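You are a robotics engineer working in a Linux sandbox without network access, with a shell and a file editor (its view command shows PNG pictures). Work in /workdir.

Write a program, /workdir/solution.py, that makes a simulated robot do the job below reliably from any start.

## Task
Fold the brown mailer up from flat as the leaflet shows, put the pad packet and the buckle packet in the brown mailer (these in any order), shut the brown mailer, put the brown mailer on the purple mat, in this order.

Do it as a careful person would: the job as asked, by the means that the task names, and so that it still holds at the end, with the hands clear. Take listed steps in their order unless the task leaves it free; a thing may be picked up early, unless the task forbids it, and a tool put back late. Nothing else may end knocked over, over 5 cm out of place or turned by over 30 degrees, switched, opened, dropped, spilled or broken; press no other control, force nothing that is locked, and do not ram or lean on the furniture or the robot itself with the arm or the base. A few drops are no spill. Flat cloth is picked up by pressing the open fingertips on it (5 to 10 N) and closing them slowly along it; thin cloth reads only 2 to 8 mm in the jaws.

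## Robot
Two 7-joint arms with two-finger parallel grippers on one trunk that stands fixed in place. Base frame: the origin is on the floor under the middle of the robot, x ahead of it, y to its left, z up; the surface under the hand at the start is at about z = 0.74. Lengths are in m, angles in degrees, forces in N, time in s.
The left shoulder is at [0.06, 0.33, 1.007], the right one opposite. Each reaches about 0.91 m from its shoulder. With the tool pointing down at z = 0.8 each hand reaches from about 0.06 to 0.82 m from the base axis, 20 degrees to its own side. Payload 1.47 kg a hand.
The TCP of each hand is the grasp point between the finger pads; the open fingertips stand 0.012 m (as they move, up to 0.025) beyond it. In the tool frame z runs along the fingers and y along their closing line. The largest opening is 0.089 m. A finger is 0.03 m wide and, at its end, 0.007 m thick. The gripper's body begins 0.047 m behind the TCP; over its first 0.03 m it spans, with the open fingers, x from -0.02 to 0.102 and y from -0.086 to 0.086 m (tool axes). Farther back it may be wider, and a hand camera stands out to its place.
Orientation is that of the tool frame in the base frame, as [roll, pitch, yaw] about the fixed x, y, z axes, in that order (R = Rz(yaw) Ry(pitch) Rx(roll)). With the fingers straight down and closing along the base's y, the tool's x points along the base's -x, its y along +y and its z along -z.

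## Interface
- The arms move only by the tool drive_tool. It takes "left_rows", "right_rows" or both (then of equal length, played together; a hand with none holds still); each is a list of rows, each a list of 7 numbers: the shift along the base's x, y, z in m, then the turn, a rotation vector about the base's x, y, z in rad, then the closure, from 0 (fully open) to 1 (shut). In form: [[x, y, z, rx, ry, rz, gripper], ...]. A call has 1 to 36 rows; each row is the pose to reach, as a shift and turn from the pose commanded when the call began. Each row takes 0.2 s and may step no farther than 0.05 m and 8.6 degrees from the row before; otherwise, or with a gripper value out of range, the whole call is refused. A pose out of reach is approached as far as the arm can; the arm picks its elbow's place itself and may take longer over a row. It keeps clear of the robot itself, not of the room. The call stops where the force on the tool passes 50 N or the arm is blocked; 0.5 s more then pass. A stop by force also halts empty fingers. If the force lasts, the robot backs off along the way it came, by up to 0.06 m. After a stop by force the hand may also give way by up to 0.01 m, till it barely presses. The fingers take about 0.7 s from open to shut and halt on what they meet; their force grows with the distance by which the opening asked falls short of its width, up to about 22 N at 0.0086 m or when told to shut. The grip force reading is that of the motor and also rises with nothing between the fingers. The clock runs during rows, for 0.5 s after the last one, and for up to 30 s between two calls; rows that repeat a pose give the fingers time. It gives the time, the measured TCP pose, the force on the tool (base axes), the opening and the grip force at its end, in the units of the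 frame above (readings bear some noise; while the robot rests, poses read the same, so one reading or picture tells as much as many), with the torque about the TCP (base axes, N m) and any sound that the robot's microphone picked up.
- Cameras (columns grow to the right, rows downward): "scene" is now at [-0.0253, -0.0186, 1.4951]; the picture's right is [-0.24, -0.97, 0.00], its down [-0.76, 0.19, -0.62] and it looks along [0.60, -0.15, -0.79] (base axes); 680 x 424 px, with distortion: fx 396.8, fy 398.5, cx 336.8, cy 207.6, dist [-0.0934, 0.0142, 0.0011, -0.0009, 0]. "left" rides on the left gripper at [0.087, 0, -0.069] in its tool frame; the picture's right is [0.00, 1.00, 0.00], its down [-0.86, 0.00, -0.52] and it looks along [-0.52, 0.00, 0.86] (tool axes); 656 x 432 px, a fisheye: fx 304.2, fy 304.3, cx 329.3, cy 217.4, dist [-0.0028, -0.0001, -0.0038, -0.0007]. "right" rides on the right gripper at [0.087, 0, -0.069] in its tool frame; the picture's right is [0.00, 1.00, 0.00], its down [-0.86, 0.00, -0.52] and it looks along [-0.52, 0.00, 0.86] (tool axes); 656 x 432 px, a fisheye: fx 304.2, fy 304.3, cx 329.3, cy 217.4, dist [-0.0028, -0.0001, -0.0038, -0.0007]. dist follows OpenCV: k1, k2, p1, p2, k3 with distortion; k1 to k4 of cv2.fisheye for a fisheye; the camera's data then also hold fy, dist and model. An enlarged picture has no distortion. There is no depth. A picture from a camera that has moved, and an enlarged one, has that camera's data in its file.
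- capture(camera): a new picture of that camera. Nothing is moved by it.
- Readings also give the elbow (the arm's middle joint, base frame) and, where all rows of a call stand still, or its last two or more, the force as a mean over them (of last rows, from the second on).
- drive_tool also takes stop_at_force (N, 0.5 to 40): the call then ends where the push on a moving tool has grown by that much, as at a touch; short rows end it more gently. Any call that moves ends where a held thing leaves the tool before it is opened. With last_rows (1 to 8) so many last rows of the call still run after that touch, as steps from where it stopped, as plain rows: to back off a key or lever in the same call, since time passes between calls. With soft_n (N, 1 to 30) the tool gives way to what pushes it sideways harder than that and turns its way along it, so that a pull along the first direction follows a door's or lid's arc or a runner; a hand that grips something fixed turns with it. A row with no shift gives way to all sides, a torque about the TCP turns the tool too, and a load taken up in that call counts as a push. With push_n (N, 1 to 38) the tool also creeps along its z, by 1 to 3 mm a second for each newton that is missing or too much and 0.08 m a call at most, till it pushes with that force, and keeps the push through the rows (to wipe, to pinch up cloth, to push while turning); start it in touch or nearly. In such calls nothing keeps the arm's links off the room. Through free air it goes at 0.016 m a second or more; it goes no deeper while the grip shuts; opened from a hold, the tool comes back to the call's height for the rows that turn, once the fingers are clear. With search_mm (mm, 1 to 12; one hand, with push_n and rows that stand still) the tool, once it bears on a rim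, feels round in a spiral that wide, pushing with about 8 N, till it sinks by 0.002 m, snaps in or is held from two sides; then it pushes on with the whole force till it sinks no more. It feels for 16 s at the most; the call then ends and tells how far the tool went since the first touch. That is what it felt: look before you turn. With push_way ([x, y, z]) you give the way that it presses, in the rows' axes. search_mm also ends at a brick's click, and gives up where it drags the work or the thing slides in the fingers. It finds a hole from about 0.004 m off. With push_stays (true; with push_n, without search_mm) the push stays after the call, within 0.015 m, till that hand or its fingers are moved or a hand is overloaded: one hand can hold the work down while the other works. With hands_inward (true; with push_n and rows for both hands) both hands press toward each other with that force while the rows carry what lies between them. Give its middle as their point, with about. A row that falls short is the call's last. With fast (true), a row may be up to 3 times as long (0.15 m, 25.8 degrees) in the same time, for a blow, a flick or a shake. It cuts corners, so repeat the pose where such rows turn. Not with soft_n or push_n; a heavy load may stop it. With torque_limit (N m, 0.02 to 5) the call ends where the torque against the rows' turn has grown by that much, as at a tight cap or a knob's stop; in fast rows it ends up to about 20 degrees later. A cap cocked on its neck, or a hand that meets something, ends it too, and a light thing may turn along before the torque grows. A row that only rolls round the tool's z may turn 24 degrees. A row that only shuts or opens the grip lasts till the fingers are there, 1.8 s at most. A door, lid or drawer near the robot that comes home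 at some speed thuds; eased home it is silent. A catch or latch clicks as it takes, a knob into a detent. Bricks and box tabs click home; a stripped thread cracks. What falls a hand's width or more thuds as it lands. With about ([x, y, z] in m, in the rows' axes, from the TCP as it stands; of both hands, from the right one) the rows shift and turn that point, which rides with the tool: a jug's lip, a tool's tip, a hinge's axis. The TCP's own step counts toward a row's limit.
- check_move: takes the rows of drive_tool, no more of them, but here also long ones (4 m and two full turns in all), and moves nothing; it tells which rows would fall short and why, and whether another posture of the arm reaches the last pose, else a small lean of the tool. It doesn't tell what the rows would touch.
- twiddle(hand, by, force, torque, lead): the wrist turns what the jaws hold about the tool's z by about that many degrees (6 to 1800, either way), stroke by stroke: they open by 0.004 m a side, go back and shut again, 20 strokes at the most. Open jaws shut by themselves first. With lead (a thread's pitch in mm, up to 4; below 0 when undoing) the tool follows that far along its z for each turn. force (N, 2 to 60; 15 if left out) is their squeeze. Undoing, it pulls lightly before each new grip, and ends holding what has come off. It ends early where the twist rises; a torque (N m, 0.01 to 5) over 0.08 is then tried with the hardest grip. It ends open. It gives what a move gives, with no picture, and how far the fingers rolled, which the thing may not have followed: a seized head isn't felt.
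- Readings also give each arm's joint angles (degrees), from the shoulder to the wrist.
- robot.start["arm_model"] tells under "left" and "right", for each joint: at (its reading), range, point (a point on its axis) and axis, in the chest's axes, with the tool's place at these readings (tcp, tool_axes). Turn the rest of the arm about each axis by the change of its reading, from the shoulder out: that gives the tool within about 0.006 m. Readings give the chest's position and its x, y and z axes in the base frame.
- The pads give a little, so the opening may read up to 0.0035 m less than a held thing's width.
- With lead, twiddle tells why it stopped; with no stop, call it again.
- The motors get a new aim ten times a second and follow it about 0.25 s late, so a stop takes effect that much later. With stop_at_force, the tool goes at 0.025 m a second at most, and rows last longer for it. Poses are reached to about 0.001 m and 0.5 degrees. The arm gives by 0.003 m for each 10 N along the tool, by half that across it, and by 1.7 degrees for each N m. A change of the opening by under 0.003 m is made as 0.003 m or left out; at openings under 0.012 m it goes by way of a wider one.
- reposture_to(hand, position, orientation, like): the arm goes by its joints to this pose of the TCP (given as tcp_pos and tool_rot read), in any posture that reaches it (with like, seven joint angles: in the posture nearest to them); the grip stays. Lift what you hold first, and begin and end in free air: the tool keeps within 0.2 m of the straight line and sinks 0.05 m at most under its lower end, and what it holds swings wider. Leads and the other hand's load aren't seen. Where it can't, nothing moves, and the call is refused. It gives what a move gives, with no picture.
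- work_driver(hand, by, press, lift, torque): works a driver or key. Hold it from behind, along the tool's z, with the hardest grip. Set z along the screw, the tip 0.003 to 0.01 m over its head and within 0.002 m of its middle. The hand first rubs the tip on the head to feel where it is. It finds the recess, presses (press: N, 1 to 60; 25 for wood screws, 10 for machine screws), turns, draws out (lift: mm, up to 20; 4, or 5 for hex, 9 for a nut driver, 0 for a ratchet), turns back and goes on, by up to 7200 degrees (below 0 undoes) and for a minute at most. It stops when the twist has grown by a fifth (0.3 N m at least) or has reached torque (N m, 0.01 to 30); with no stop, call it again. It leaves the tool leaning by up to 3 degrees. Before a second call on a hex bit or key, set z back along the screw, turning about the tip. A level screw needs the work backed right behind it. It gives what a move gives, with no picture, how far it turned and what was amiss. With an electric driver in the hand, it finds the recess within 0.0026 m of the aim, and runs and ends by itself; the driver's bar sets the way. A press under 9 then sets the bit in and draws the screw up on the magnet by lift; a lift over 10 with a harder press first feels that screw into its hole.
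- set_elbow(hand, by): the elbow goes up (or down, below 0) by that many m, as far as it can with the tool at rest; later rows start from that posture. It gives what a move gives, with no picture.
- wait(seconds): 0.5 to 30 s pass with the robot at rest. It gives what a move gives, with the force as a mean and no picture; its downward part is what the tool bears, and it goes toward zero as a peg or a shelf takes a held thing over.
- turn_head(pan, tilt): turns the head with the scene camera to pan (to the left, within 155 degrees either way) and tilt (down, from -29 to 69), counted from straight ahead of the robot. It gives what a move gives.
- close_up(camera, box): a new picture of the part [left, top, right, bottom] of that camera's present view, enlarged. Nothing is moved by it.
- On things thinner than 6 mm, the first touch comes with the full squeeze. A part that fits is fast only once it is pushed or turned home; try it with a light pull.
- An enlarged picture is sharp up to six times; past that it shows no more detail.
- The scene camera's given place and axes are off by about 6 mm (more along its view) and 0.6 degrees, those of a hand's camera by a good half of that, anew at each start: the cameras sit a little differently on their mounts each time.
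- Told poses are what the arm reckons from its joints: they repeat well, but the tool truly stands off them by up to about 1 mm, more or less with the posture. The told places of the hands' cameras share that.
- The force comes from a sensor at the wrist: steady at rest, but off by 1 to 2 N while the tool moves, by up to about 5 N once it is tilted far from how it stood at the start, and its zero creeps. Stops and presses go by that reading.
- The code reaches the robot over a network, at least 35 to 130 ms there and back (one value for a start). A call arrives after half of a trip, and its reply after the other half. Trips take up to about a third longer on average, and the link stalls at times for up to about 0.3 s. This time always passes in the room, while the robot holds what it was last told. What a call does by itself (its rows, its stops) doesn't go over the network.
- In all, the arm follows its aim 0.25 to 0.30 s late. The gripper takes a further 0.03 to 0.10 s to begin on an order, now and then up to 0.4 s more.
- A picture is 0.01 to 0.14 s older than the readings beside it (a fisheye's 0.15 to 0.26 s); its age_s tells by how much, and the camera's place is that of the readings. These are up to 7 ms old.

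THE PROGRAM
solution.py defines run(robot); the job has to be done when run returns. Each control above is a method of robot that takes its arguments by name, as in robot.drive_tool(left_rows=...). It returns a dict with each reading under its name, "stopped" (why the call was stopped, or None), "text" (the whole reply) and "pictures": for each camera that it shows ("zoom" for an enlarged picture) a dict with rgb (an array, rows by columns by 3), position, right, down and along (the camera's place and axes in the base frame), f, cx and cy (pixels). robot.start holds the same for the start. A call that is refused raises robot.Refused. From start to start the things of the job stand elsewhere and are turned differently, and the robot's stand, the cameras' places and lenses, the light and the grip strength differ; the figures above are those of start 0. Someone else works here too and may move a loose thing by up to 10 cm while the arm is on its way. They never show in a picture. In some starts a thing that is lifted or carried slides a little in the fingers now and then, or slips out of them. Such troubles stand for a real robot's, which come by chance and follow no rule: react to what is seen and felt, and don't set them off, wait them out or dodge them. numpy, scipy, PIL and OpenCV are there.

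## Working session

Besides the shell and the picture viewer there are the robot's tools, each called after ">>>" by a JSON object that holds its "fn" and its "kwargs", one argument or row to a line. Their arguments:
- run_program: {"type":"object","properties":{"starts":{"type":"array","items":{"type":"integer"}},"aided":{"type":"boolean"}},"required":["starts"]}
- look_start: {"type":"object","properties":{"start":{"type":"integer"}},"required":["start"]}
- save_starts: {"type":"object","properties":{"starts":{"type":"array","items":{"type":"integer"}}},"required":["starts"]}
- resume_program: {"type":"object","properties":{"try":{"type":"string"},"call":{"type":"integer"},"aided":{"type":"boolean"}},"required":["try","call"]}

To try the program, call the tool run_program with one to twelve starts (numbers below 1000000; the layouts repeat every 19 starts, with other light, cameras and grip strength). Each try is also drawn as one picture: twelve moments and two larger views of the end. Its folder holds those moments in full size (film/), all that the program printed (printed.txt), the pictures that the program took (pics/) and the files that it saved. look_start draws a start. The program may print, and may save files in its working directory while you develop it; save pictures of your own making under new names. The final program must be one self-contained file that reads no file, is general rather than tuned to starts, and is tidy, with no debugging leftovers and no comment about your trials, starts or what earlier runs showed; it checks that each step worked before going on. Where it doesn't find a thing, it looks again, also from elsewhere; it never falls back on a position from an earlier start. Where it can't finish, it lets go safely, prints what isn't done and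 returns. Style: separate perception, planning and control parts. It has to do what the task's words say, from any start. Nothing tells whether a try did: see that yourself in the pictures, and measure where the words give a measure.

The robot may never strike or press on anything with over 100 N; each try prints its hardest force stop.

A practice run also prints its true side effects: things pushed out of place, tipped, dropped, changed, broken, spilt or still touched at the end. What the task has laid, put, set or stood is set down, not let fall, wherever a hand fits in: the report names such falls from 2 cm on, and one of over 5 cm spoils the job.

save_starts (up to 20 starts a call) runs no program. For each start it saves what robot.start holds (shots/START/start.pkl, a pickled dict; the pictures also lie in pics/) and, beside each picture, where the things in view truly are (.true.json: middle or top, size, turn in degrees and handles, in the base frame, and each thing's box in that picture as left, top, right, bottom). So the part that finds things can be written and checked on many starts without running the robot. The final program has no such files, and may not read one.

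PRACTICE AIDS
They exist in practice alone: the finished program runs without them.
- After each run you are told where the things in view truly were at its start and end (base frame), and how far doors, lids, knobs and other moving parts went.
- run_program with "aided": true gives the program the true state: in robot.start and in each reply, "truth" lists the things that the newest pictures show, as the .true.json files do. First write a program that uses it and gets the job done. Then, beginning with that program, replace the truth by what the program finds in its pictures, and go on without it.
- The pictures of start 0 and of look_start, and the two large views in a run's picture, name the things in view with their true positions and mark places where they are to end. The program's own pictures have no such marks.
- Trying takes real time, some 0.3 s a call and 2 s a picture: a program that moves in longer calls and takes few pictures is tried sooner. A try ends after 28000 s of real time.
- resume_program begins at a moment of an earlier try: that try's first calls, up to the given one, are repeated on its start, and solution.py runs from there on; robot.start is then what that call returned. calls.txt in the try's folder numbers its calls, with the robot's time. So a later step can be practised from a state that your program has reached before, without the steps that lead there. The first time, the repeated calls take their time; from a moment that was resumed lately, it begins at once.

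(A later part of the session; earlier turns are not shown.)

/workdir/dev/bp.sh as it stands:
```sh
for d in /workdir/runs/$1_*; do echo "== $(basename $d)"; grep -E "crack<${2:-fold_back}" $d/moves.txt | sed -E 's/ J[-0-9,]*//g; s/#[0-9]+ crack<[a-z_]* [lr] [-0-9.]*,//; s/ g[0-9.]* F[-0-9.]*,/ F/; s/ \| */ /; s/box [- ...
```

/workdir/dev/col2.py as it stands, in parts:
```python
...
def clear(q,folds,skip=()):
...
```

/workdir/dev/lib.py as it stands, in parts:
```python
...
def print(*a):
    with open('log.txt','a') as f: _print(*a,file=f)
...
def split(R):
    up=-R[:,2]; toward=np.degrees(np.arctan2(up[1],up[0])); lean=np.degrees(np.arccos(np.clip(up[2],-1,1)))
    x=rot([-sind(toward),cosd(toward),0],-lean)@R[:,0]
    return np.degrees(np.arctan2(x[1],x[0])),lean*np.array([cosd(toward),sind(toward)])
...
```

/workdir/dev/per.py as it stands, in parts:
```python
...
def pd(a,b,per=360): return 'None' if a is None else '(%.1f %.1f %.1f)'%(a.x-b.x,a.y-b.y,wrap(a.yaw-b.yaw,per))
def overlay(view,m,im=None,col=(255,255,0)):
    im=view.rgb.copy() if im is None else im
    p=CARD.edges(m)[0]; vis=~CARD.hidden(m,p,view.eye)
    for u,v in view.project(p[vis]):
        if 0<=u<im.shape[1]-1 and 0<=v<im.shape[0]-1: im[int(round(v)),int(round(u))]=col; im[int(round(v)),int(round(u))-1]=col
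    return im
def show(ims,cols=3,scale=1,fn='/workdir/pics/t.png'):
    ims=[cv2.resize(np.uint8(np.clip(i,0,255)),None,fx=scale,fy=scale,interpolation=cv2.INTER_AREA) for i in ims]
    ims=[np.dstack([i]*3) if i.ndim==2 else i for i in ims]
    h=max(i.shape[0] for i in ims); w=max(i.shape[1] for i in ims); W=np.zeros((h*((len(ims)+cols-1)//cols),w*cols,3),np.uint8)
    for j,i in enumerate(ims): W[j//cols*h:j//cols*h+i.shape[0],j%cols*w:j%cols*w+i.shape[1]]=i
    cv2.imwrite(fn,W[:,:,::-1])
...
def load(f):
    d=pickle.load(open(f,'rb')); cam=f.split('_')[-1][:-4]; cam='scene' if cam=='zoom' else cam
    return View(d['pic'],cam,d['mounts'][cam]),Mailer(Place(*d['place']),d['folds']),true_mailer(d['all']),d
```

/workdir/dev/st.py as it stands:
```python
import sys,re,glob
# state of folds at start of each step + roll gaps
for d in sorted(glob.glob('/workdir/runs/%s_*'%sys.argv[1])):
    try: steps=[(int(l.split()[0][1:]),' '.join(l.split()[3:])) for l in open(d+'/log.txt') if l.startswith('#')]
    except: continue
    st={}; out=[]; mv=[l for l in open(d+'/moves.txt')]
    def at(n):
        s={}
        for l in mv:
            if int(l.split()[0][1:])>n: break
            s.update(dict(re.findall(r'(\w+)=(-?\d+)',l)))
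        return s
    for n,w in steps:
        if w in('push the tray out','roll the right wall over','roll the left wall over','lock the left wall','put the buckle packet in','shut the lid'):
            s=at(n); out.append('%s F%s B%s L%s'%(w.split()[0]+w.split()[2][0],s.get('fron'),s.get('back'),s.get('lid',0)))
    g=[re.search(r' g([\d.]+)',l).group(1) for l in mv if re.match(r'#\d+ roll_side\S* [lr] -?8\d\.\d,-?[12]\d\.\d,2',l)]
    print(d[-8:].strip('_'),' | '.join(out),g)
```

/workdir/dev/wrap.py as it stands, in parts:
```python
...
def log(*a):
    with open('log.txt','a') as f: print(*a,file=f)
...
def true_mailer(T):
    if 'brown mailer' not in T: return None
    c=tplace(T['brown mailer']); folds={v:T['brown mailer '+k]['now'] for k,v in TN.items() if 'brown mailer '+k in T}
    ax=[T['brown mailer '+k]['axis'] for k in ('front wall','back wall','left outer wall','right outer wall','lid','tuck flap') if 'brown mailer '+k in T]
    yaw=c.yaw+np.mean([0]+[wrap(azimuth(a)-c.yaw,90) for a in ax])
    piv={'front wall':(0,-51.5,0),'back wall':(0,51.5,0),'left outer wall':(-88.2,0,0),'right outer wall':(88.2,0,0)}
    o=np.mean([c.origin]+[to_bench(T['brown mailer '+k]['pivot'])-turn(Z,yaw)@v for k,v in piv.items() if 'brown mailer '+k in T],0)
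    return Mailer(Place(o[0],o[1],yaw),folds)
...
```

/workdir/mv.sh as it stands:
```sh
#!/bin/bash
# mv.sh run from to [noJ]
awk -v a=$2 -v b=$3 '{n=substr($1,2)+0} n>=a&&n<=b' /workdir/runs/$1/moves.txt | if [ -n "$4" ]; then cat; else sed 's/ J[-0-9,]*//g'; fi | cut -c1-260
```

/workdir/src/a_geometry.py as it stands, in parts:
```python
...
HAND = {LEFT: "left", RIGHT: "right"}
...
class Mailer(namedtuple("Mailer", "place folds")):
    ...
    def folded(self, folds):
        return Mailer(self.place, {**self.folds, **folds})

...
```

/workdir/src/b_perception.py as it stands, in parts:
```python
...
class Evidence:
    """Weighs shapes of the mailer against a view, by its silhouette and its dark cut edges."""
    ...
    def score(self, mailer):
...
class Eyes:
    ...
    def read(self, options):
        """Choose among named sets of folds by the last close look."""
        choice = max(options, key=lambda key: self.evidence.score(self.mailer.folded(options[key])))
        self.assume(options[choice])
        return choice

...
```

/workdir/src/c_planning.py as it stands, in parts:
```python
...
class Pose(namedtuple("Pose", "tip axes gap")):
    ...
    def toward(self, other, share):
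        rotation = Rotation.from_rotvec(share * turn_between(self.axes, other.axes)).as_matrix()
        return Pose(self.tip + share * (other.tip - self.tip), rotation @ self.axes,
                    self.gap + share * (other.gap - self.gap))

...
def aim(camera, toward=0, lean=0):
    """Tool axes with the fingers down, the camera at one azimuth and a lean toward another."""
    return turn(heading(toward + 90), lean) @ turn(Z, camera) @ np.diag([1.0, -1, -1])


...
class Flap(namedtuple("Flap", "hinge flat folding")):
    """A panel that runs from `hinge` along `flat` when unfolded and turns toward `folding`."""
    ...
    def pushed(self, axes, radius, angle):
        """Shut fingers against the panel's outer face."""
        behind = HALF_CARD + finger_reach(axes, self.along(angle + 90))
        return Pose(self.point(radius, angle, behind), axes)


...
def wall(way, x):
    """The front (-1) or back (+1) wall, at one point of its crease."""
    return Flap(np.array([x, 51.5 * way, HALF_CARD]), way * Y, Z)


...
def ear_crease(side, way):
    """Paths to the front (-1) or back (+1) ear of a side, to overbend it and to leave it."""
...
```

```bash
cd /workdir && sed -n '/fold the back/,/right ears/p' runs/069_start64/log.txt | cut -c1-200; ./mv.sh 069_start64 96 138 | cut -c1-200
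```

```text
#79 t=166 real=315 fold the back wall up
  #80 read 0 {'back': 0, 'LBE': 0, 'RBE': 0}
  #82 track 0.003 err -0.9,-0.7,-0.3
  #88 track 0.002 err -0.9,-0.6,-0.3
  #119 read 100 {'back': 88, 'LBE': -14, 'RBE': -14}
  #119 read 76 {'fron': 80}
#119 t=253 real=491 fold the right ears in
#96 crack<fold_back r 87.4,157.7,51.5 g61.2 F0.7,3.8,-0.1 | back=14 lid=10
#97 crack<fold_back r 88.2,146.9,73.5 g61.2 F-0.4,4.6,0.6 | back=21 lid=13
#98 crack<fold_back r 89.1,132.4,94.0 g61.2 F0.4,4.3,1.3 | back=30
#99 crack<fold_back r 84.7,172.5,24.5 g60.4 F0.1,-0.1,-0.1 | back=9 lid=0
#100 raise_flap<fold_back r 85.2,167.5,9.1 g61.2 F0.4,3.3,0.3 | back=6
#101 raise_flap<fold_back r 91.1,8.9,132.5 g60.7 F-0.1,1.6,1.6 | back=88 lid=9
#102 fold_back r 97.1,165.5,135.9 g60.4 F-0.2,0.0,-0.4 | back=38 lid=1
#103 lift<fold_back l -9.5,-9.7,90.1 g0.0 F-0.2,0.1,0.3 | 
#104 fold_back l -170.2,-0.5,93.1 g70.3 F0.2,-0.2,0.2 | 
#105 press<fold_back l -170.1,0.2,11.2 g71.2 F-1.1,-1.7,8.1 | 
#106 press<fold_back l -169.5,-0.1,10.8 g70.3 F2.3,-0.2,16.1 | 
#107 press<fold_back l -169.5,-0.1,10.8 g72.5 F-1.9,-2.4,24.4 | 
#108 press<fold_back l -169.5,-0.3,10.7 g72.0 F0.3,-0.5,24.2 | 
#109 crease<fold_back r 7.4,14.0,23.6 g0.0 F4.4,5.4,28.9 | back=145 lid=11 LBE=-14 RBE=-14 box 0.0,460.4,-2.2
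#110 wait<crease  | fron=80 back=151 lid=3 LBE=-36 RBE=-36
#111 crease<fold_back r 189.6,99.1,154.9 g0.0 F-0.2,-0.3,0.1 | back=88 lid=13 LBE=-14 RBE=-14
#112 _wait_at<stand_aside r 253.8,-26.3,259.8 g0.0 F0.3,-0.1,0.0 | 
#113 repose<_wait_at r 253.8,-26.2,260.1 g0.0 F0.1,0.0,0.1 | 
#114 lift<let_go l -169.5,-1.1,49.8 g69.1 F0.3,-0.2,0.0 | 
#115 lift<let_go l -168.5,-2.6,84.8 g69.1 F0.2,-0.3,-0.2 | 
#116 let_go<fold_back l -170.2,-16.5,119.5 g69.1 F0.7,-0.2,0.0 | 
#117 _wait_at<stand_aside l -254.8,-14.2,259.3 g69.1 F0.8,-0.4,-0.4 | 
#118 repose<_wait_at l -255.4,-13.9,259.7 g69.1 F0.6,-0.6,-0.3 | 
#121 repose<hold_down l -114.5,-12.6,132.9 g69.1 F0.1,-0.1,0.5 | 
#123 hold_down<hold_for l -45.9,-2.7,82.7 g0.0 F0.4,0.1,0.1 | 
#124 press<hold_down l -44.4,-2.8,3.9 g0.0 F1.3,-0.4,1.8 | 
#125 press<hold_down l -44.2,-2.7,3.0 g0.0 F-2.9,-0.8,10.7 | 
#126 press<hold_down l -44.2,-2.7,2.7 g0.0 F0.5,1.1,13.7 | 
#127 press<hold_down l -44.2,-2.7,2.6 g0.0 F-1.3,-1.2,17.9 | 
#129 crease<fold_ears r 54.7,27.4,20.6 g0.0 F1.6,-1.1,0.0 | back=79 RWg=109 RBE=156
#130 wait<crease  | 
#131 crease<fold_ears r 171.2,13.7,85.6 g0.0 F0.0,-0.2,0.2 | lid=12 RWg=61
#132 crease<fold_ears r 55.5,-25.7,19.9 g0.0 F0.2,0.5,0.5 | RFE=161 RBE=90
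#133 wait<crease  | 
#134 crease<fold_ears r 166.6,-28.2,85.7 g0.0 F0.2,0.4,-0.4 | RFE=92
#135 fold_ears r 164.9,0.2,104.5 g0.0 F0.6,-0.2,0.0 | 
#136 _wait_at<stand_aside r 255.2,-10.0,260.2 g0.0 F0.5,-0.2,0.1 | 
#137 repose<_wait_at r 255.0,-9.4,259.6 g0.0 F0.1,0.0,0.1 | 
```

```bash
cd /workdir && cat > /tmp/a.py <<'EOF'
exec(open('/workdir/dev/per.py').read())
v,m,t,d=load('runs/069_start61/091_zoom.pkl')
v2,m2,t2,d2=load('runs/069_start64/140_zoom.pkl')
show([v.rgb,overlay(v,t),v2.rgb,overlay(v2,t2)],2)
print(t2.folds)
EOF
python3 /tmp/a.py
```

```text
{'front': 80.2, 'back': 79.3, 'lid': 11.5, 'tuck': 0.2, 'left wall': 0.9, 'left crest': -0.5, 'left liner': 0.5, 'left wing': -1.4, 'left front ear': -25.2, 'left back ear': -13.9, 'right wall': 0.0, 'right crest': -0.0, 'right liner': -0.0, 'right wing': 61.3, 'right front ear': 92.5, 'right back ear': 89.5}
```

View /workdir/pics/t.png

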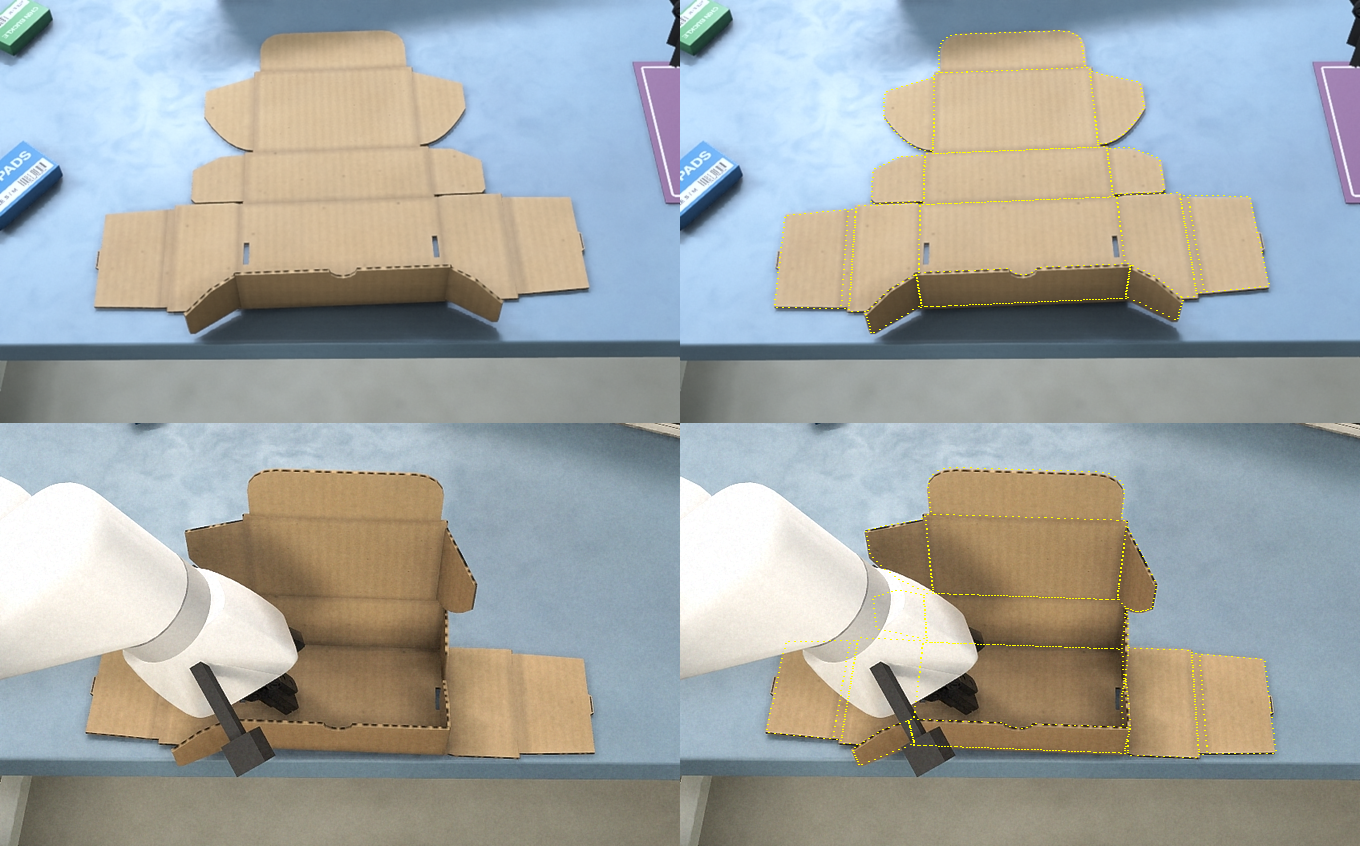

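```bash
cd /workdir && cat > /tmp/a.py <<'EOF'
exec(open('/workdir/dev/per.py').read())
import re
for r in sorted(glob.glob('runs/06[789]*')):
    fs=sorted(glob.glob(r+'/*_zoom.pkl')); o=[]; seen=set()
    for f in fs:
        d=pickle.load(open(f,'rb')); t=true_mailer(d['all'])
        if d['step'] in('fold the right ears in','roll the right wall over','fold the left ears in','roll the left wall over','square the walls','put the buckle packet in') and d['step'] not in seen:
            seen.add(d['step']); F=t.folds
            o.append('B%3.0f F%3.0f L%3.0f W%3.0f,%3.0f'%(F['back'],F['front'],F['lid'],F['left wing'],F['right wing']))
    print(r[5:],' | '.join(o))
EOF
python3 /tmp/a.py
```

```text
067_start0 B 87 F 82 L  1 W  0,  0 | B 73 F 81 L  1 W  0,  0 | B 78 F 80 L  1 W  0,  0 | B 80 F 80 L  1 W  0,  0 | B 81 F 81 L  1 W  0,  0 | B 90 F 91 L  1 W  1,  0
067_start12 B 89 F 75 L 12 W -1,  0 | B 77 F 80 L 10 W -1,  0 | B 80 F 80 L 10 W -1,  0 | B 80 F 80 L 10 W -1,  0 | B 81 F 81 L 10 W -1,  0 | B 89 F 91 L 10 W  1,  0
067_start13 B 89 F 77 L  2 W -1,  0 | B 76 F 81 L  1 W -1,  0 | B 80 F 80 L  1 W -1,  0 | B 80 F 80 L  1 W -1,  0 | B 81 F 81 L  1 W -1,  0 | B 89 F 90 L  1 W  1,  0
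067_start16 B 82 F 78 L  1 W -1,  0 | B 74 F 81 L  1 W -1,  0 | B 78 F 81 L  1 W -1,  0 | B 80 F 81 L  1 W -1,  0 | B 81 F 81 L  1 W -1,  0 | B 89 F 89 L  1 W  1,  0
067_start2 B 88 F 76 L  2 W -1,  1 | B 76 F 81 L  1 W -1,  1 | B 79 F 81 L  1 W -1,  0 | B 80 F 81 L  1 W -1,  0 | B 81 F 81 L  1 W -1,  0 | B 89 F 89 L  1 W  1,  0
067_start3 B 82 F 78 L  1 W -1,  0 | B 76 F 80 L  1 W -1,  0 | B 80 F 80 L  1 W -1,  0 | B 80 F 80 L  1 W -1,  0 | B 81 F 81 L  1 W -1,  0 | B 90 F 90 L  1 W  1,  0
067_start7 B 88 F 79 L  1 W -1,  0 | B 74 F 82 L  1 W -1,  0 | B 78 F 81 L  1 W -1,  0 | B 80 F 81 L  1 W -1,  0 | B 81 F 81 L  1 W -1,  0 | B 89 F 89 L  1 W  1,  0
067_start8 B 79 F 77 L  1 W -1,  0 | B 77 F 81 L  1 W -1,  0 | B 80 F 81 L  1 W -1,  0 | B 80 F 81 L  1 W -1,  0 | B 82 F 81 L  1 W -1,  0 | B 91 F 91 L  1 W  1,  0
068_start38 B 88 F 76 L  2 W -1,  0 | B 83 F 81 L  1 W -1,  1 | B 83 F 83 L  1 W -1,  0 | B 84 F 84 L  1 W  1,  0 | B 84 F 84 L  1 W  1,  0 | B 91 F 91 L  1 W  1,  0
068_start42 
068_start43 B 88 F 78 L  2 W -1,  0 | B 83 F 80 L  1 W -1,  1 | B 83 F 83 L  1 W -1,  1 | B 83 F 83 L  1 W  0,  1 | B 84 F 84 L  1 W  0,  0 | B 91 F 91 L  1 W  1,  0
068_start44 B 81 F 79 L  1 W -1,  0 | B 84 F 80 L  1 W -1,  1 | B 84 F 83 L  1 W -1,  0 | B 84 F 83 L  1 W  1,  0 | B 84 F 84 L  1 W  1,  0 | B 91 F 91 L  1 W  1,  0
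068_start45 B 89 F 71 L  2 W -1,  0 | B 84 F 81 L  1 W -1,  0 | B 84 F 83 L  1 W -1,  0 | B 84 F 83 L  1 W  1,  0 | B 84 F 84 L  1 W  1,  0 | B 91 F 91 L  1 W  1,  0
068_start49 B 81 F 79 L  0 W -1, -1 | B 84 F 81 L  0 W -1, -0 | B 84 F 83 L  0 W -1, -0 | B 84 F 83 L  0 W -0, -0 | B 84 F 84 L  0 W -0, -0 | B 91 F 91 L  1 W  1, -0
068_start50 B 88 F 79 L  4 W -1,  0 | B 82 F 81 L  4 W -1,  0 | B 83 F 83 L  3 W -1,  0 | B 83 F 83 L  3 W -1,  0 | B 84 F 84 L  3 W -1,  0 | B 91 F 91 L  4 W  1,  0
068_start56 B 82 F 77 L  1 W -1,  0 | B 84 F 81 L  1 W -1,  1 | B 84 F 83 L  1 W -1,  1 | B 84 F 83 L  1 W  1,  1 | B 84 F 84 L  1 W  1,  0 | B 91 F 91 L  1 W  1,  0
069_start57 B 88 F 77 L  4 W -1,  0 | B 83 F 81 L  3 W -1,  0 | B 83 F 83 L  3 W -1,  0 | B 83 F 83 L  3 W -0,  0 | B 83 F 83 L  3 W -0,  0 | B 90 F 91 L  3 W  1,  0
069_start58 B 88 F 78 L  3 W -1,  0 | B 83 F 82 L  3 W -1,  0 | B 83 F 83 L  3 W -1,  0 | B 83 F 83 L  3 W -1,  0 | B 84 F 84 L  3 W -1,  0 | B 90 F 91 L  3 W  1,  0
069_start59 B 88 F 79 L  2 W  0,  0 | B 84 F 80 L  1 W  0,  0 | B 83 F 83 L  1 W  0,  0 | B 83 F 83 L  1 W  2,  0 | B 83 F 83 L  1 W  1,  0 | B 91 F 91 L  1 W  1,  0
069_start61 
069_start62 B 91 F 76 L  2 W -1,  0 | B 84 F 79 L  1 W -1,  0 | B 84 F 81 L  1 W -1,  0 | B 84 F 82 L  1 W -1,  0 | B 84 F 83 L  1 W -1,  0 | B 91 F 91 L  1 W  1,  0
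069_start64 B 88 F 80 L 13 W -1,  0 | B 79 F 80 L 12 W -1, 61
069_start66 B 88 F 78 L  2 W -1,  1 | B 83 F 79 L  1 W -1,  1 | B 83 F 82 L  1 W -1,  1 | B 83 F 82 L  1 W  2,  1 | B 83 F 83 L  1 W  1,  0 | B 91 F 91 L  1 W  1,  0
069_start75 B 88 F 78 L  2 W -1,  0 | B 84 F 81 L  1 W -1,  1 | B 83 F 83 L  1 W -1,  0 | B 84 F 83 L  1 W  2,  0 | B 84 F 84 L  1 W  1,  0 | B 91 F 91 L  1 W  1,  0
```

```bash
cd /workdir && for r in 067_start12 069_start64 068_start50 069_start57 069_start59 069_start66 068_start44; do echo == $r; grep -h "crease<fold_back\|raise_flap<fold_back" -A1 runs/$r/moves.txt | grep -v "^--\|_wait_at" | sed 's/ J[-0-9,]*//' | cut -c1-170 | tail -5; done
```

```text
== 067_start12
#105 crease<fold_back r 7.6,14.4,24.2 g0.0 F6.2,5.0,32.0 | back=145 lid=10 LBE=-16 RBE=-16 box -0.6,455.6,-6.9
#106 wait<crease  | fron=76 back=153 lid=0 LBE=-45 RBE=-45
#107 crease<fold_back r 189.6,99.1,154.4 g0.0 F-0.6,0.2,0.1 | back=89 lid=12 LBE=-19 RBE=-19
== 069_start64
#101 raise_flap<fold_back r 91.1,8.9,132.5 g60.7 F-0.1,1.6,1.6 | back=88 lid=9
#102 fold_back r 97.1,165.5,135.9 g60.4 F-0.2,0.0,-0.4 | back=38 lid=1
#109 crease<fold_back r 7.4,14.0,23.6 g0.0 F4.4,5.4,28.9 | back=145 lid=11 LBE=-14 RBE=-14 box 0.0,460.4,-2.2
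#110 wait<crease  | fron=80 back=151 lid=3 LBE=-36 RBE=-36
#111 crease<fold_back r 189.6,99.1,154.9 g0.0 F-0.2,-0.3,0.1 | back=88 lid=13 LBE=-14 RBE=-14
== 068_start50
#76 raise_flap<fold_back r 91.5,9.3,132.9 g60.4 F-0.4,2.5,1.9 | back=87 lid=12 LWg=-2
#77 fold_back r 98.1,165.2,136.0 g60.1 F-0.1,0.0,0.0 | back=36 lid=3
#83 crease<fold_back r 7.5,13.4,24.2 g0.0 F5.3,4.3,32.8 | back=145 LBE=-16 RBE=-16 box -0.0,459.0,-4.5
#84 wait<crease  | fron=81 back=153 lid=-2 LBE=-45 RBE=-45
#85 crease<fold_back r 189.5,99.7,154.4 g0.0 F-0.4,-0.2,0.0 | fron=79 back=88 LBE=-19 RBE=-19
== 069_start57
#142 raise_flap<fold_back r 91.2,8.7,132.5 g60.7 F0.0,2.7,0.2 | back=87 lid=11 LWg=-2
#143 fold_back r 97.7,165.1,136.2 g60.5 F0.2,0.1,-0.6 | back=37 lid=3
#150 crease<fold_back r 7.6,13.5,24.7 g0.0 F5.1,4.8,31.4 | back=145 LBE=-16 RBE=-16 box -1.0,457.7,-4.7
#151 wait<crease  | fron=79 back=154 lid=-3 LBE=-48 RBE=-48
#152 crease<fold_back r 189.8,99.5,154.3 g0.0 F0.4,0.5,-0.2 | fron=77 back=88 LBE=-21 RBE=-21
== 069_start59
#112 raise_flap<fold_back r 91.4,8.5,132.9 g60.8 F-0.8,1.5,0.6 | back=88 lid=9
#113 fold_back r 97.4,165.2,136.0 g60.5 F0.0,-0.2,0.3 | back=36 lid=0
#119 crease<fold_back r 7.9,13.5,25.9 g0.0 F5.6,5.2,29.9 | back=145 LBE=-16 RBE=-16 box -46.0,459.1,-2.9
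#120 wait<crease  | fron=80 back=154 lid=-4 LBE=-49 RBE=-49
#121 crease<fold_back r 188.8,99.6,154.7 g0.0 F-0.2,-0.2,0.5 | back=88 LBE=-22 RBE=-22
== 069_start66
#128 raise_flap<fold_back r 91.4,9.7,133.2 g61.2 F-0.1,4.0,0.3 | back=88 lid=9 LWg=-4
#129 fold_back r 97.7,165.0,136.2 g60.5 F0.4,-0.1,-0.1 | back=38 lid=1
#135 crease<fold_back r 7.2,14.5,23.5 g0.0 F6.1,5.7,33.5 | back=145 LBE=-16 RBE=-16 box 1.3,385.1,-2.9
#136 wait<crease  | fron=80 back=154 lid=-4 LBE=-49 RBE=-49
#137 crease<fold_back r 189.2,99.4,154.5 g0.0 F0.1,0.1,-0.2 | fron=78 back=88 LBE=-21 RBE=-21
== 068_start44
#84 raise_flap<fold_back r 91.0,9.2,132.9 g60.5 F-0.5,3.0,-0.3 | back=88 lid=9 LWg=-3
#85 fold_back r 98.0,165.4,136.2 g60.1 F0.0,0.5,0.2 | back=38 lid=1
#92 crease<fold_back r 7.6,13.1,23.8 g0.0 F6.0,5.5,32.8 | back=145 LBE=-16 RBE=-16 box -6.7,423.6,-2.9
#93 wait<crease  | fron=81 back=154 lid=-3 LBE=-48 RBE=-48
#94 crease<fold_back r 190.5,99.6,154.4 g0.0 F0.2,0.9,0.2 | back=88 LBE=-21 RBE=-21
```

```bash
cd /workdir && cat dev/col2.py; sed -n 1,40p dev/col.py
```

```text
import functools
for f in ('a_geometry','b_perception','c_planning','d_control'): exec(open(f'/workdir/src/{f}.py').read())
from scipy.spatial import ConvexHull
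tip_len=fingertip_length
src=open('/workdir/dev/col.py').read()
exec(src[src.index('def samples'):src.index('SAM=')]); exec(src[src.index('@functools'):src.index('def clear')])
SAM=[samples(p.outline) for p in PANELS.values()]
def clear(q,folds,skip=()):
    res=[]; Hd=hand(round(q.gap))
    for n,S,A,t in zip(PANELS,SAM,*Mailer(BENCH,folds).transforms()):
        p=((S@A.T+t)-q.tip)@q.axes
        for m,(v,E) in Hd.items():
            if n in skip and m[:3] in ('fin','rib'): continue
            res.append((round(float((p@E[:,:3].T+E[:,3]).max(1).min()-1.5),1),n,m))
    res+=[(round(float((v@q.axes.T+q.tip)[:,2].min()),1),'table',m) for m,(v,E) in Hd.items() if m[:3] not in('fin','rib')]
    return min(res)
TRAY={'front':90,'back':90,**{f'{w} {n}':90 for w in HAND.values() for n in ('wall','crest','liner','front ear','back ear')}}
exec(open('/workdir/dev/lib.py').read()); print=_print
exec(open('/workdir/dev/model.py').read()); exec(open('/workdir/dev/st.py').read())
import cv2
from scipy.spatial import ConvexHull
def samples(poly):
    poly=np.array(poly,float); pts=[a+(c-a)*t for a,c in zip(poly,np.roll(poly,-1,0)) for t in np.arange(0,1,3/np.linalg.norm(c-a))]
    lo,hi=poly.min(0),poly.max(0)
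    pts+=[(x,y) for x in np.arange(lo[0],hi[0],5) for y in np.arange(lo[1],hi[1],5) if cv2.pointPolygonTest(poly.astype(np.float32),(float(x),float(y)),False)>0]
    return np.c_[np.array(pts),np.full(len(pts),1.5)]
SAM={n:samples(v[3]) for n,v in PANELS.items()}
import functools
@functools.lru_cache(None)
def hand(gap):
    g=gap/2; d=tip_len(gap)-tip_len(0); out={}
    def loft(*secs): return np.array([(x,y,-s) for s,x0,x1,y0,y1 in secs for x in (x0,x1) for y in (y0,y1)],float)
    for k in (1,-1):
        out['fing%d'%k]=loft((0,-15,15,k*g,k*(g+6.5)),(40,-15,15,k*g,k*(g+8)))
        out['rib%d'%k]=loft((8,-6,6,k*g,k*(g+8)),(32,-6,6,k*g,k*(g+13)))
        out['link%d'%k]=loft((32,-9,9,k*g,k*(g+13)),(52,-13,13,k*g,k*(g+32)),(66,-13,13,k*g*.6,k*(g+34)),(80+d,-9,9,k*20,k*(48+g*.85)))
    out['shell']=loft((70+d,-18,18,-52,52),(102+d,-25,25,-51,51),(160+d,-36,36,-42,42))
    c=[(np.cos(a),np.sin(a)) for a in np.arange(12)*np.pi/6]
    out['cone']=np.array([(r*x,r*y,-s-d) for s,r in ((105,23),(150,38),(175,44),(300,46)) for x,y in c])
    out['cam']=loft((90+d,70,104,-17,17),(125+d,70,104,-17,17)); out['arm']=loft((110+d,70,90,-7,7),(150+d,25,45,-7,7))
    out['plug']=loft((105+d,-58,-25,-18,18),(145+d,-58,-25,-18,18))
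    return {n:(v,np.unique(ConvexHull(v).equations.round(5),axis=0)) for n,v in out.items()}
def clear(q,angles,skip=()):
    T=place(angles); res=[]; Hd=hand(round(q.gap))
    for n in PANELS:
        p=((SAM[n]@T[n][0].T+T[n][1])-q.p)@q.R
        for m,(v,E) in Hd.items():
            if n in skip and m[:3] in ('fin','rib'): continue
            res.append(((p@E[:,:3].T+E[:,3]).max(1).min()-1.5,n,m))
    res+=[((v@q.R.T+q.p)[:,2].min(),'table',m) for m,(v,E) in Hd.items() if m[:3] not in('fin','rib')]
    return min(res)
def apart(a,c):
    best=(1e9,)
    for m,(v,E) in hand(round(a.gap)).items():
        for n,(w,G) in hand(round(c.gap)).items():
            V=v@a.R.T+a.p; W=w@c.R.T+c.p; N=np.r_[E[:,:3]@a.R.T,-G[:,:3]@c.R.T,np.eye(3),-np.eye(3)]
            best=min(best,(((W@N.T).min(0)-(V@N.T).max(0)).max(),m,n))
```

```bash
cd /workdir && cat > /tmp/a.py <<'EOF'
exec(open('/workdir/dev/col2.py').read())
def dense(p,n=4): return [a.toward(b,s) for a,b in zip(p,p[1:]) for s in np.arange(n)/n]+p[-1:]
come,bend,leave=ear_crease(1,1)
for B,L in ((88,1),(88,13),(78,13)):
    F={'front':80,'back':B,'lid':L,'right front ear':-25,'left front ear':-25}
    print(B,L)
    for i,q in enumerate(come+bend):
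        a=max(-20,([-20]*4+list(np.linspace(-35,164,12)))[i])
        print('  ',i,round(a),q.tip.round(),clear(q,{**F,'right back ear':a},skip=('right back ear',)))
EOF
python3 /tmp/a.py
```

```text
88 1
   0 -20 [175. -20. 110.] (46.5, 'right wing', 'fing1')
   1 -20 [175. 113.  60.] (49.7, 'right liner', 'fing-1')
   2 -20 [150. 113.  20.] (29.1, 'table', 'shell')
   3 -20 [104. 113.  20.] (11.4, 'right wing', 'cam')
   4 -20 [106.  87.  20.] (7.4, 'right back ear', 'link-1')
   5 -17 [116.  80.  20.] (6.5, 'right back ear', 'link-1')
   6 1 [123.  68.  20.] (10.9, 'right back ear', 'link-1')
   7 19 [124.  55.  20.] (6.2, 'right wing', 'shell')
   8 37 [122.  43.  20.] (6.5, 'right wing', 'shell')
   9 55 [116.  34.  20.] (7.0, 'right wing', 'shell')
   10 74 [107.  26.  20.] (8.0, 'right wall', 'fing-1')
   11 92 [95. 22. 20.] (6.0, 'right wall', 'fing-1')
   12 110 [82. 22. 20.] (6.8, 'floor', 'fing-1')
   13 128 [74. 23. 20.] (6.2, 'floor', 'fing-1')
   14 146 [65. 24. 20.] (6.7, 'right front ear', 'cam')
   15 164 [55. 28. 20.] (5.7, 'back', 'fing1')
88 13
   0 -20 [175. -20. 110.] (43.2, 'right wing', 'fing1')
   1 -20 [175. 113.  60.] (49.7, 'right liner', 'fing-1')
   2 -20 [150. 113.  20.] (29.1, 'table', 'shell')
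   3 -20 [104. 113.  20.] (9.9, 'right wing', 'cam')
   4 -20 [106.  87.  20.] (7.4, 'right back ear', 'link-1')
   5 -17 [116.  80.  20.] (6.5, 'right back ear', 'link-1')
   6 1 [123.  68.  20.] (10.9, 'right back ear', 'link-1')
   7 19 [124.  55.  20.] (6.3, 'right wing', 'shell')
   8 37 [122.  43.  20.] (4.1, 'right wing', 'shell')
   9 55 [116.  34.  20.] (1.9, 'right wing', 'shell')
   10 74 [107.  26.  20.] (8.0, 'right wall', 'fing-1')
   11 92 [95. 22. 20.] (6.0, 'right wall', 'fing-1')
   12 110 [82. 22. 20.] (6.8, 'floor', 'fing-1')
   13 128 [74. 23. 20.] (6.2, 'floor', 'fing-1')
   14 146 [65. 24. 20.] (1.2, 'right wing', 'plug')
   15 164 [55. 28. 20.] (-1.9, 'right wing', 'plug')
78 13
   0 -20 [175. -20. 110.] (52.8, 'right wing', 'fing1')
   1 -20 [175. 113.  60.] (47.7, 'right wing', 'fing-1')
   2 -20 [150. 113.  20.] (29.1, 'table', 'shell')
   3 -20 [104. 113.  20.] (12.9, 'right wing', 'cam')
   4 -20 [106.  87.  20.] (2.6, 'right back ear', 'link-1')
   5 -17 [116.  80.  20.] (8.3, 'right back ear', 'link-1')
   6 1 [123.  68.  20.] (9.8, 'right back ear', 'link-1')
   7 19 [124.  55.  20.] (7.4, 'right wing', 'shell')
   8 37 [122.  43.  20.] (7.6, 'right wing', 'shell')
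   9 55 [116.  34.  20.] (8.6, 'right wall', 'fing-1')
   10 74 [107.  26.  20.] (8.0, 'right wall', 'fing-1')
   11 92 [95. 22. 20.] (6.0, 'right wall', 'fing-1')
   12 110 [82. 22. 20.] (6.8, 'floor', 'fing-1')
   13 128 [74. 23. 20.] (6.2, 'floor', 'fing-1')
   14 146 [65. 24. 20.] (6.7, 'right front ear', 'cam')
   15 164 [55. 28. 20.] (6.5, 'right front ear', 'cam')
```

```bash
cd /workdir && cat > /tmp/a.py <<'EOF'
exec(open('/workdir/dev/col2.py').read())
def dense(p,n=4): return [a.toward(b,s) for a,b in zip(p,p[1:]) for s in np.arange(n)/n]+p[-1:]
ear = Flap(np.array([84.9, 51.5, 20]), X, -Y)
for nm,A,LE in (('old',(0,90),(46,40)),('n1',(0,20,60,100),(48,54,54,40)),('n2',(60,100),(53,42))):
  def pushing(angle):
        axes = aim(-108, np.interp(angle,(0,90),(5,-38)),np.interp(angle,A,LE))
        return ear.pushed(axes, np.interp(angle, (0, 80, 120, 170), (38, 30, 28, 36)), angle)
  for B,L in ((88,1),(90,14)):
    F={'front':80,'back':B,'lid':L,'right front ear':-25,'left front ear':-25}
    print(nm,B,L,' '.join('%d:%.0f%s/%s'%(a,c[0],''.join(w[0] for w in c[1].split())+c[1][-1],c[2][:3]) for a in range(-35,165,12) for c in [clear(pushing(a),{**F,'right back ear':max(a,-20)},skip=('right back ear',))]))
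print()
def by_wing(angle, radius=132, x=98): return wall(1, x).pushed(aim(0, 0, 15), radius, angle)
def by_wall(angle, radius=48, x=10): return wall(1, x).pushed(aim(0, 90, 12), radius, angle)
for a in (70,80,90,100,110,120,126):
    print(a,[(r,x,clear(by_wing(a,r,x),{'front':90,'back':a-4,'lid':8},skip=('right wing','lid'))) for r,x in ((132,98),(115,98),(100,98),(90,85),(80,60))])
EOF
python3 /tmp/a.py
```

```text
old 88 1 -35:7rber/lin -23:6rber/lin -11:8rber/lin 1:11rber/lin 13:5rwg/she 25:6rwg/she 37:6rwg/she 49:5rwg/she 61:8rwl/fin 73:8rwl/fin 85:6rwl/fin 97:6rwl/fin 109:6fr/fin 121:7fr/fin 133:7fr/fin 145:7rfer/cam 157:7fr/fin
old 90 14 -35:8rber/lin -23:7rber/lin -11:10rber/lin 1:11rwl/fin 13:9rwl/fin 25:4rwg/she 37:4rwg/she 49:2rwg/she 61:-1rwg/she 73:5rwg/she 85:6rwl/fin 97:6rwl/fin 109:6fr/fin 121:7fr/fin 133:4rwg/plu 145:-1rwg/plu 157:-4rwg/plu
n1 88 1 -35:8rber/lin -23:6rber/lin -11:9rber/lin 1:11rwl/fin 13:10rwl/fin 25:8rwl/fin 37:8rwl/fin 49:8rwl/fin 61:7rwl/fin 73:6rwl/fin 85:6rwl/fin 97:6rwl/fin 109:6fr/fin 121:7fr/fin 133:7fr/fin 145:7rfer/cam 157:7fr/fin
n1 90 14 -35:9rber/lin -23:8rber/lin -11:10rber/lin 1:11rwl/fin 13:10rwl/fin 25:8rwl/fin 37:8rwl/fin 49:8rwl/fin 61:7rwl/fin 73:6rwl/fin 85:6rwl/fin 97:6rwl/fin 109:6fr/fin 121:7fr/fin 133:4rwg/plu 145:-1rwg/plu 157:-4rwg/plu
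n2 88 1 -35:8rber/lin -23:8rber/lin -11:10rber/lin 1:12rwl/fin 13:10rwl/fin 25:8rwl/fin 37:8rwl/fin 49:8rwl/fin 61:7rwl/fin 73:6rwl/fin 85:6rwl/fin 97:6fr/fin 109:7fr/fin 121:6fr/fin 133:6fr/fin 145:7rfer/cam 157:6fr/fin
n2 90 14 -35:9rber/lin -23:8rber/lin -11:11rber/lin 1:12rwl/fin 13:10rwl/fin 25:8rwl/fin 37:8rwl/fin 49:8rwl/fin 61:7rwl/fin 73:6rwl/fin 85:6rwl/fin 97:6fr/fin 109:7fr/fin 121:6fr/fin 133:6fr/fin 145:2rwg/plu 157:-3rwg/plu

70 [(132, 98, (14.7, 'right wing', 'link-1')), (115, 98, (0.3, 'right wing', 'link-1')), (100, 98, (-4.4, 'right wing', 'link-1')), (90, 85, (-8.6, 'right wing', 'link-1')), (80, 60, (-12.8, 'tuck', 'shell'))]
80 [(132, 98, (14.8, 'tuck', 'fing-1')), (115, 98, (1.2, 'right wing', 'link1')), (100, 98, (-5.8, 'right wing', 'link1')), (90, 85, (-5.1, 'right wing', 'link1')), (80, 60, (-12.8, 'tuck', 'plug'))]
90 [(132, 98, (14.4, 'tuck', 'fing-1')), (115, 98, (2.4, 'right wing', 'link1')), (100, 98, (-10.6, 'right wing', 'link1')), (90, 85, (-11.2, 'right wing', 'link1')), (80, 60, (-12.8, 'tuck', 'shell'))]
100 [(132, 98, (13.8, 'tuck', 'fing-1')), (115, 98, (4.6, 'right wing', 'link1')), (100, 98, (-3.8, 'right wing', 'link1')), (90, 85, (-11.3, 'right wing', 'link1')), (80, 60, (-14.1, 'right wing', 'link1'))]
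110 [(132, 98, (13.0, 'tuck', 'fing1')), (115, 98, (8.7, 'right wing', 'link1')), (100, 98, (2.6, 'right wing', 'link1')), (90, 85, (-2.7, 'right wing', 'link1')), (80, 60, (-10.8, 'tuck', 'shell'))]
120 [(132, 98, (13.6, 'tuck', 'fing1')), (115, 98, (12.1, 'right wing', 'link1')), (100, 98, (8.7, 'right wing', 'link1')), (90, 85, (5.4, 'right wing', 'link1')), (80, 60, (-0.2, 'tuck', 'shell'))]
126 [(132, 98, (15.1, 'tuck', 'fing1')), (115, 98, (14.1, 'right wing', 'link1')), (100, 98, (12.0, 'right wing', 'link1')), (90, 85, (9.9, 'right wing', 'link1')), (80, 60, (6.0, 'tuck', 'shell'))]
```

```bash
cd /workdir && grep -h "crease<fold_ears" runs/069_start{57,66,62}/moves.txt | cut -c1-130; cat > /tmp/b.py <<'EOF'
exec(open('/workdir/dev/per.py').read())
import re
out=[]
for r in sorted(glob.glob('runs/06[789]*')):
    for l in open(r+'/log.txt'):
        m=re.match(r"\s+#(\d+) read (\d+) \{'(fron|back)': (-?\d+), 'L",l)
        if m and m.group(3)=='fron':
            v,mm,t,d=load('%s/%03d_zoom.pkl'%(r,int(m.group(1)))); E=Evidence(v,mm); name='front'
            sc=[E.score(mm.folded({name:a,**{f'{w} {name} ear':-25*(a>60) for w in HAND.values()}})) for a in range(0,111,2)]
            sc=np.array(sc)-max(sc)
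            print(r[5:],m.group(2),m.group(4),pd(mm.place,t.place),' '.join('%d'%s for s in sc[::3]))
EOF
python3 /tmp/b.py
```

```text
#169 crease<fold_ears r 56.3,28.2,20.4 g0.0 F0.8,-0.4,0.1 J-58,72,73,140,-127,35,-54 | back=75 RBE=151
#171 crease<fold_ears r 172.0,14.5,84.8 g0.0 F0.4,0.0,-0.5 J-89,56,79,153,-79,13,-101 | 
#172 crease<fold_ears r 56.8,-23.9,19.7 g0.0 F1.1,1.0,-0.5 J-48,47,60,141,-98,6,-71 | fron=82 RFE=160 RBE=88
#174 crease<fold_ears r 166.4,-27.3,84.8 g0.0 F0.7,0.3,-0.7 J-34,12,30,142,-118,-31,-46 | RFE=92
#204 crease<fold_ears l -54.9,27.3,19.7 g0.0 F1.1,-1.1,0.3 J-54,64,69,136,-123,24,-56 | LBE=156
#206 crease<fold_ears l -171.2,13.9,85.4 g0.0 F1.0,0.0,0.7 J-87,58,80,150,-66,16,-117 | 
#207 crease<fold_ears l -56.5,-25.3,19.7 g0.0 F0.9,0.5,0.3 J-13,30,24,131,-109,-21,-50 | LFE=162 LBE=90
#209 crease<fold_ears l -166.4,-28.2,84.7 g0.0 F1.1,-0.3,0.6 J-22,15,16,135,-122,-36,-46 | LFE=92
#163 crease<fold_ears r 55.4,27.6,20.3 g0.0 F0.7,-0.4,0.3 J-7,28,26,148,-26,-28,-122 | back=77 RBE=155
#165 crease<fold_ears r 171.5,14.2,85.1 g0.0 F0.3,0.0,-0.3 J-86,54,79,151,-61,13,-121 | 
#166 crease<fold_ears r 56.6,-25.6,20.0 g0.0 F0.2,0.6,-0.1 J-136,-33,144,133,-86,-48,-60 | fron=80 RFE=157 RBE=89
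#168 crease<fold_ears r 166.2,-27.9,85.0 g0.0 F0.2,0.1,-0.2 J-140,-20,131,138,-104,-51,-59 | RFE=91
#197 crease<fold_ears l -54.9,27.6,20.2 g0.0 F-1.3,0.4,-1.0 J-57,71,71,137,-122,30,-62 | LBE=157 box 0.0,461.9,0.0
#199 crease<fold_ears l -171.0,14.6,84.7 g0.0 F-0.6,0.8,-0.7 J-86,63,80,148,-71,21,-114 | 
#200 crease<fold_ears l -56.3,-25.4,19.8 g0.0 F-0.8,1.2,-0.3 J-50,49,62,141,-82,8,-92 | LFE=161 LBE=90
#202 crease<fold_ears l -165.4,-27.3,84.5 g0.0 F-0.2,0.4,-0.4 J-90,55,87,154,-61,24,-123 | LFE=94
#211 crease<fold_ears r 53.6,27.5,19.7 g0.0 F0.1,-0.9,-0.1 J-57,72,73,139,-126,36,-53 | back=79 RBE=156
#213 crease<fold_ears r 171.0,14.1,84.8 g0.0 F-0.7,-0.1,0.2 J-89,55,79,153,-79,13,-100 | 
#214 crease<fold_ears r 55.9,-26.2,20.0 g0.0 F-0.3,0.5,0.1 J-48,46,60,140,-97,5,-70 | fron=79 RFE=162 RBE=90
#216 crease<fold_ears r 166.4,-28.3,84.4 g0.0 F0.4,-0.1,0.1 J-36,11,30,143,-116,-31,-48 | RFE=94
#246 crease<fold_ears l -55.0,29.3,20.4 g0.0 F0.1,-0.7,0.6 J-54,64,69,136,-123,24,-56 | LBE=161 box -2.0,460.4,0.0
#248 crease<fold_ears l -170.1,13.5,84.3 g0.0 F-0.1,0.2,0.5 J-86,57,79,150,-66,16,-118 | 
#249 crease<fold_ears l -56.5,-25.0,19.7 g0.0 F-0.1,1.0,0.5 J-137,-32,145,134,-86,-47,-60 | LFE=159 LBE=93
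#251 crease<fold_ears l -166.6,-27.8,85.3 g0.0 F0.1,-0.1,0.4 J-142,-20,132,138,-105,-50,-59 | LFE=92
067_start0 90 89 (0.5 -2.7 -0.1) -28 -28 -28 -28 -28 -28 -26 -21 -16 -11 -3 -7 -6 -5 -4 0 -5 -5 -6
067_start12 93 90 (-0.2 -2.7 -0.8) -27 -27 -28 -27 -27 -27 -26 -21 -16 -11 -5 -8 -7 -6 -5 -1 -5 -6 -6
067_start13 93 88 (1.1 -3.9 -0.8) -50 -47 -44 -40 -36 -31 -26 -20 -15 -9 -3 -7 -6 -6 -5 -1 -4 -5 -5
067_start16 90 90 (-0.6 -1.9 -0.6) -45 -45 -44 -40 -36 -32 -27 -22 -17 -12 -5 -8 -7 -6 -4 -1 -6 -6 -6
067_start2 93 89 (0.8 -3.1 -0.6) -30 -30 -30 -30 -30 -29 -28 -23 -17 -12 -6 -9 -8 -8 -7 -2 -6 -7 -7
067_start3 93 89 (-0.3 -3.8 -1.0) -37 -37 -37 -36 -35 -32 -27 -21 -16 -12 -5 -7 -7 -6 -5 -1 -5 -6 -5
067_start7 93 90 (0.6 -2.9 -0.3) -28 -28 -28 -27 -28 -27 -26 -21 -15 -10 -3 -7 -6 -5 -4 -3 -3 -5 -5
067_start8 93 89 (-0.2 -3.6 -1.2) -51 -50 -47 -43 -40 -35 -31 -25 -20 -15 -10 -6 -8 -7 -6 -2 -3 -6 -6
068_start38 92 90 (1.3 -2.8 -0.5) -30 -30 -30 -30 -30 -29 -25 -19 -14 -8 -4 -6 -5 -4 -3 -2 -4 -5 -5
068_start43 92 89 (-1.2 -2.3 -0.5) -52 -50 -46 -42 -37 -32 -27 -21 -15 -10 0 -7 -6 -6 -4 -2 -4 -5 -5
068_start44 90 88 (-0.8 -3.3 -0.9) -39 -40 -40 -38 -37 -32 -28 -22 -17 -12 -7 -7 -8 -7 -6 0 -6 -5 -5
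068_start45 92 89 (1.0 -2.2 -0.2) -29 -29 -29 -29 -29 -28 -28 -23 -17 -12 -5 -8 -7 -6 -5 -1 -5 -6 -6
068_start49 92 90 (0.3 -1.9 -0.5) -37 -38 -38 -37 -36 -32 -27 -21 -16 -12 -5 -6 -6 -5 -4 -2 -4 -5 -5
068_start50 92 89 (-0.2 -2.3 -0.3) -28 -28 -29 -28 -28 -28 -27 -21 -15 -10 -6 -7 -6 -6 -5 0 -5 -6 -6
068_start56 90 89 (0.6 -2.9 -0.5) -38 -38 -38 -37 -37 -33 -28 -23 -17 -12 -4 -8 -7 -6 -5 0 -5 -5 -5
069_start57 90 90 (0.3 -2.3 -0.3) -29 -29 -29 -28 -28 -27 -27 -22 -17 -12 -5 -8 -7 -6 -5 0 -6 -6 -7
069_start58 92 90 (0.1 -2.2 -0.4) -40 -40 -40 -39 -37 -32 -27 -21 -16 -11 -4 -7 -6 -5 -4 -1 -4 -5 -5
069_start59 90 89 (0.3 -2.8 -0.4) -30 -30 -30 -29 -29 -29 -28 -23 -18 -12 -6 -9 -8 -7 -6 0 -6 -7 -7
069_start61 60 90 (-0.5 -3.7 -1.0) -41 -42 -42 -40 -36 -32 -27 -21 -16 -11 0 -6 -5 -5 -4 -2 -4 -4 -4
069_start62 90 88 (-0.5 -3.1 -1.0) -55 -52 -48 -44 -39 -34 -28 -22 -16 -11 -5 -8 -7 -7 -5 0 -5 -5 -5
069_start64 90 88 (-1.1 -2.7 -0.6) -32 -32 -33 -32 -32 -32 -29 -24 -18 -13 -6 -10 -9 -8 -8 0 -7 -7 -7
069_start66 90 88 (0.1 -2.1 -0.9) -51 -50 -47 -43 -39 -35 -30 -24 -19 -14 -7 -7 -8 -7 -5 0 -6 -6 -6
069_start75 92 89 (-1.0 -3.2 -0.5) -41 -41 -41 -40 -38 -33 -29 -23 -17 -12 -6 -8 -7 -7 -5 -1 -5 -6 -6
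```

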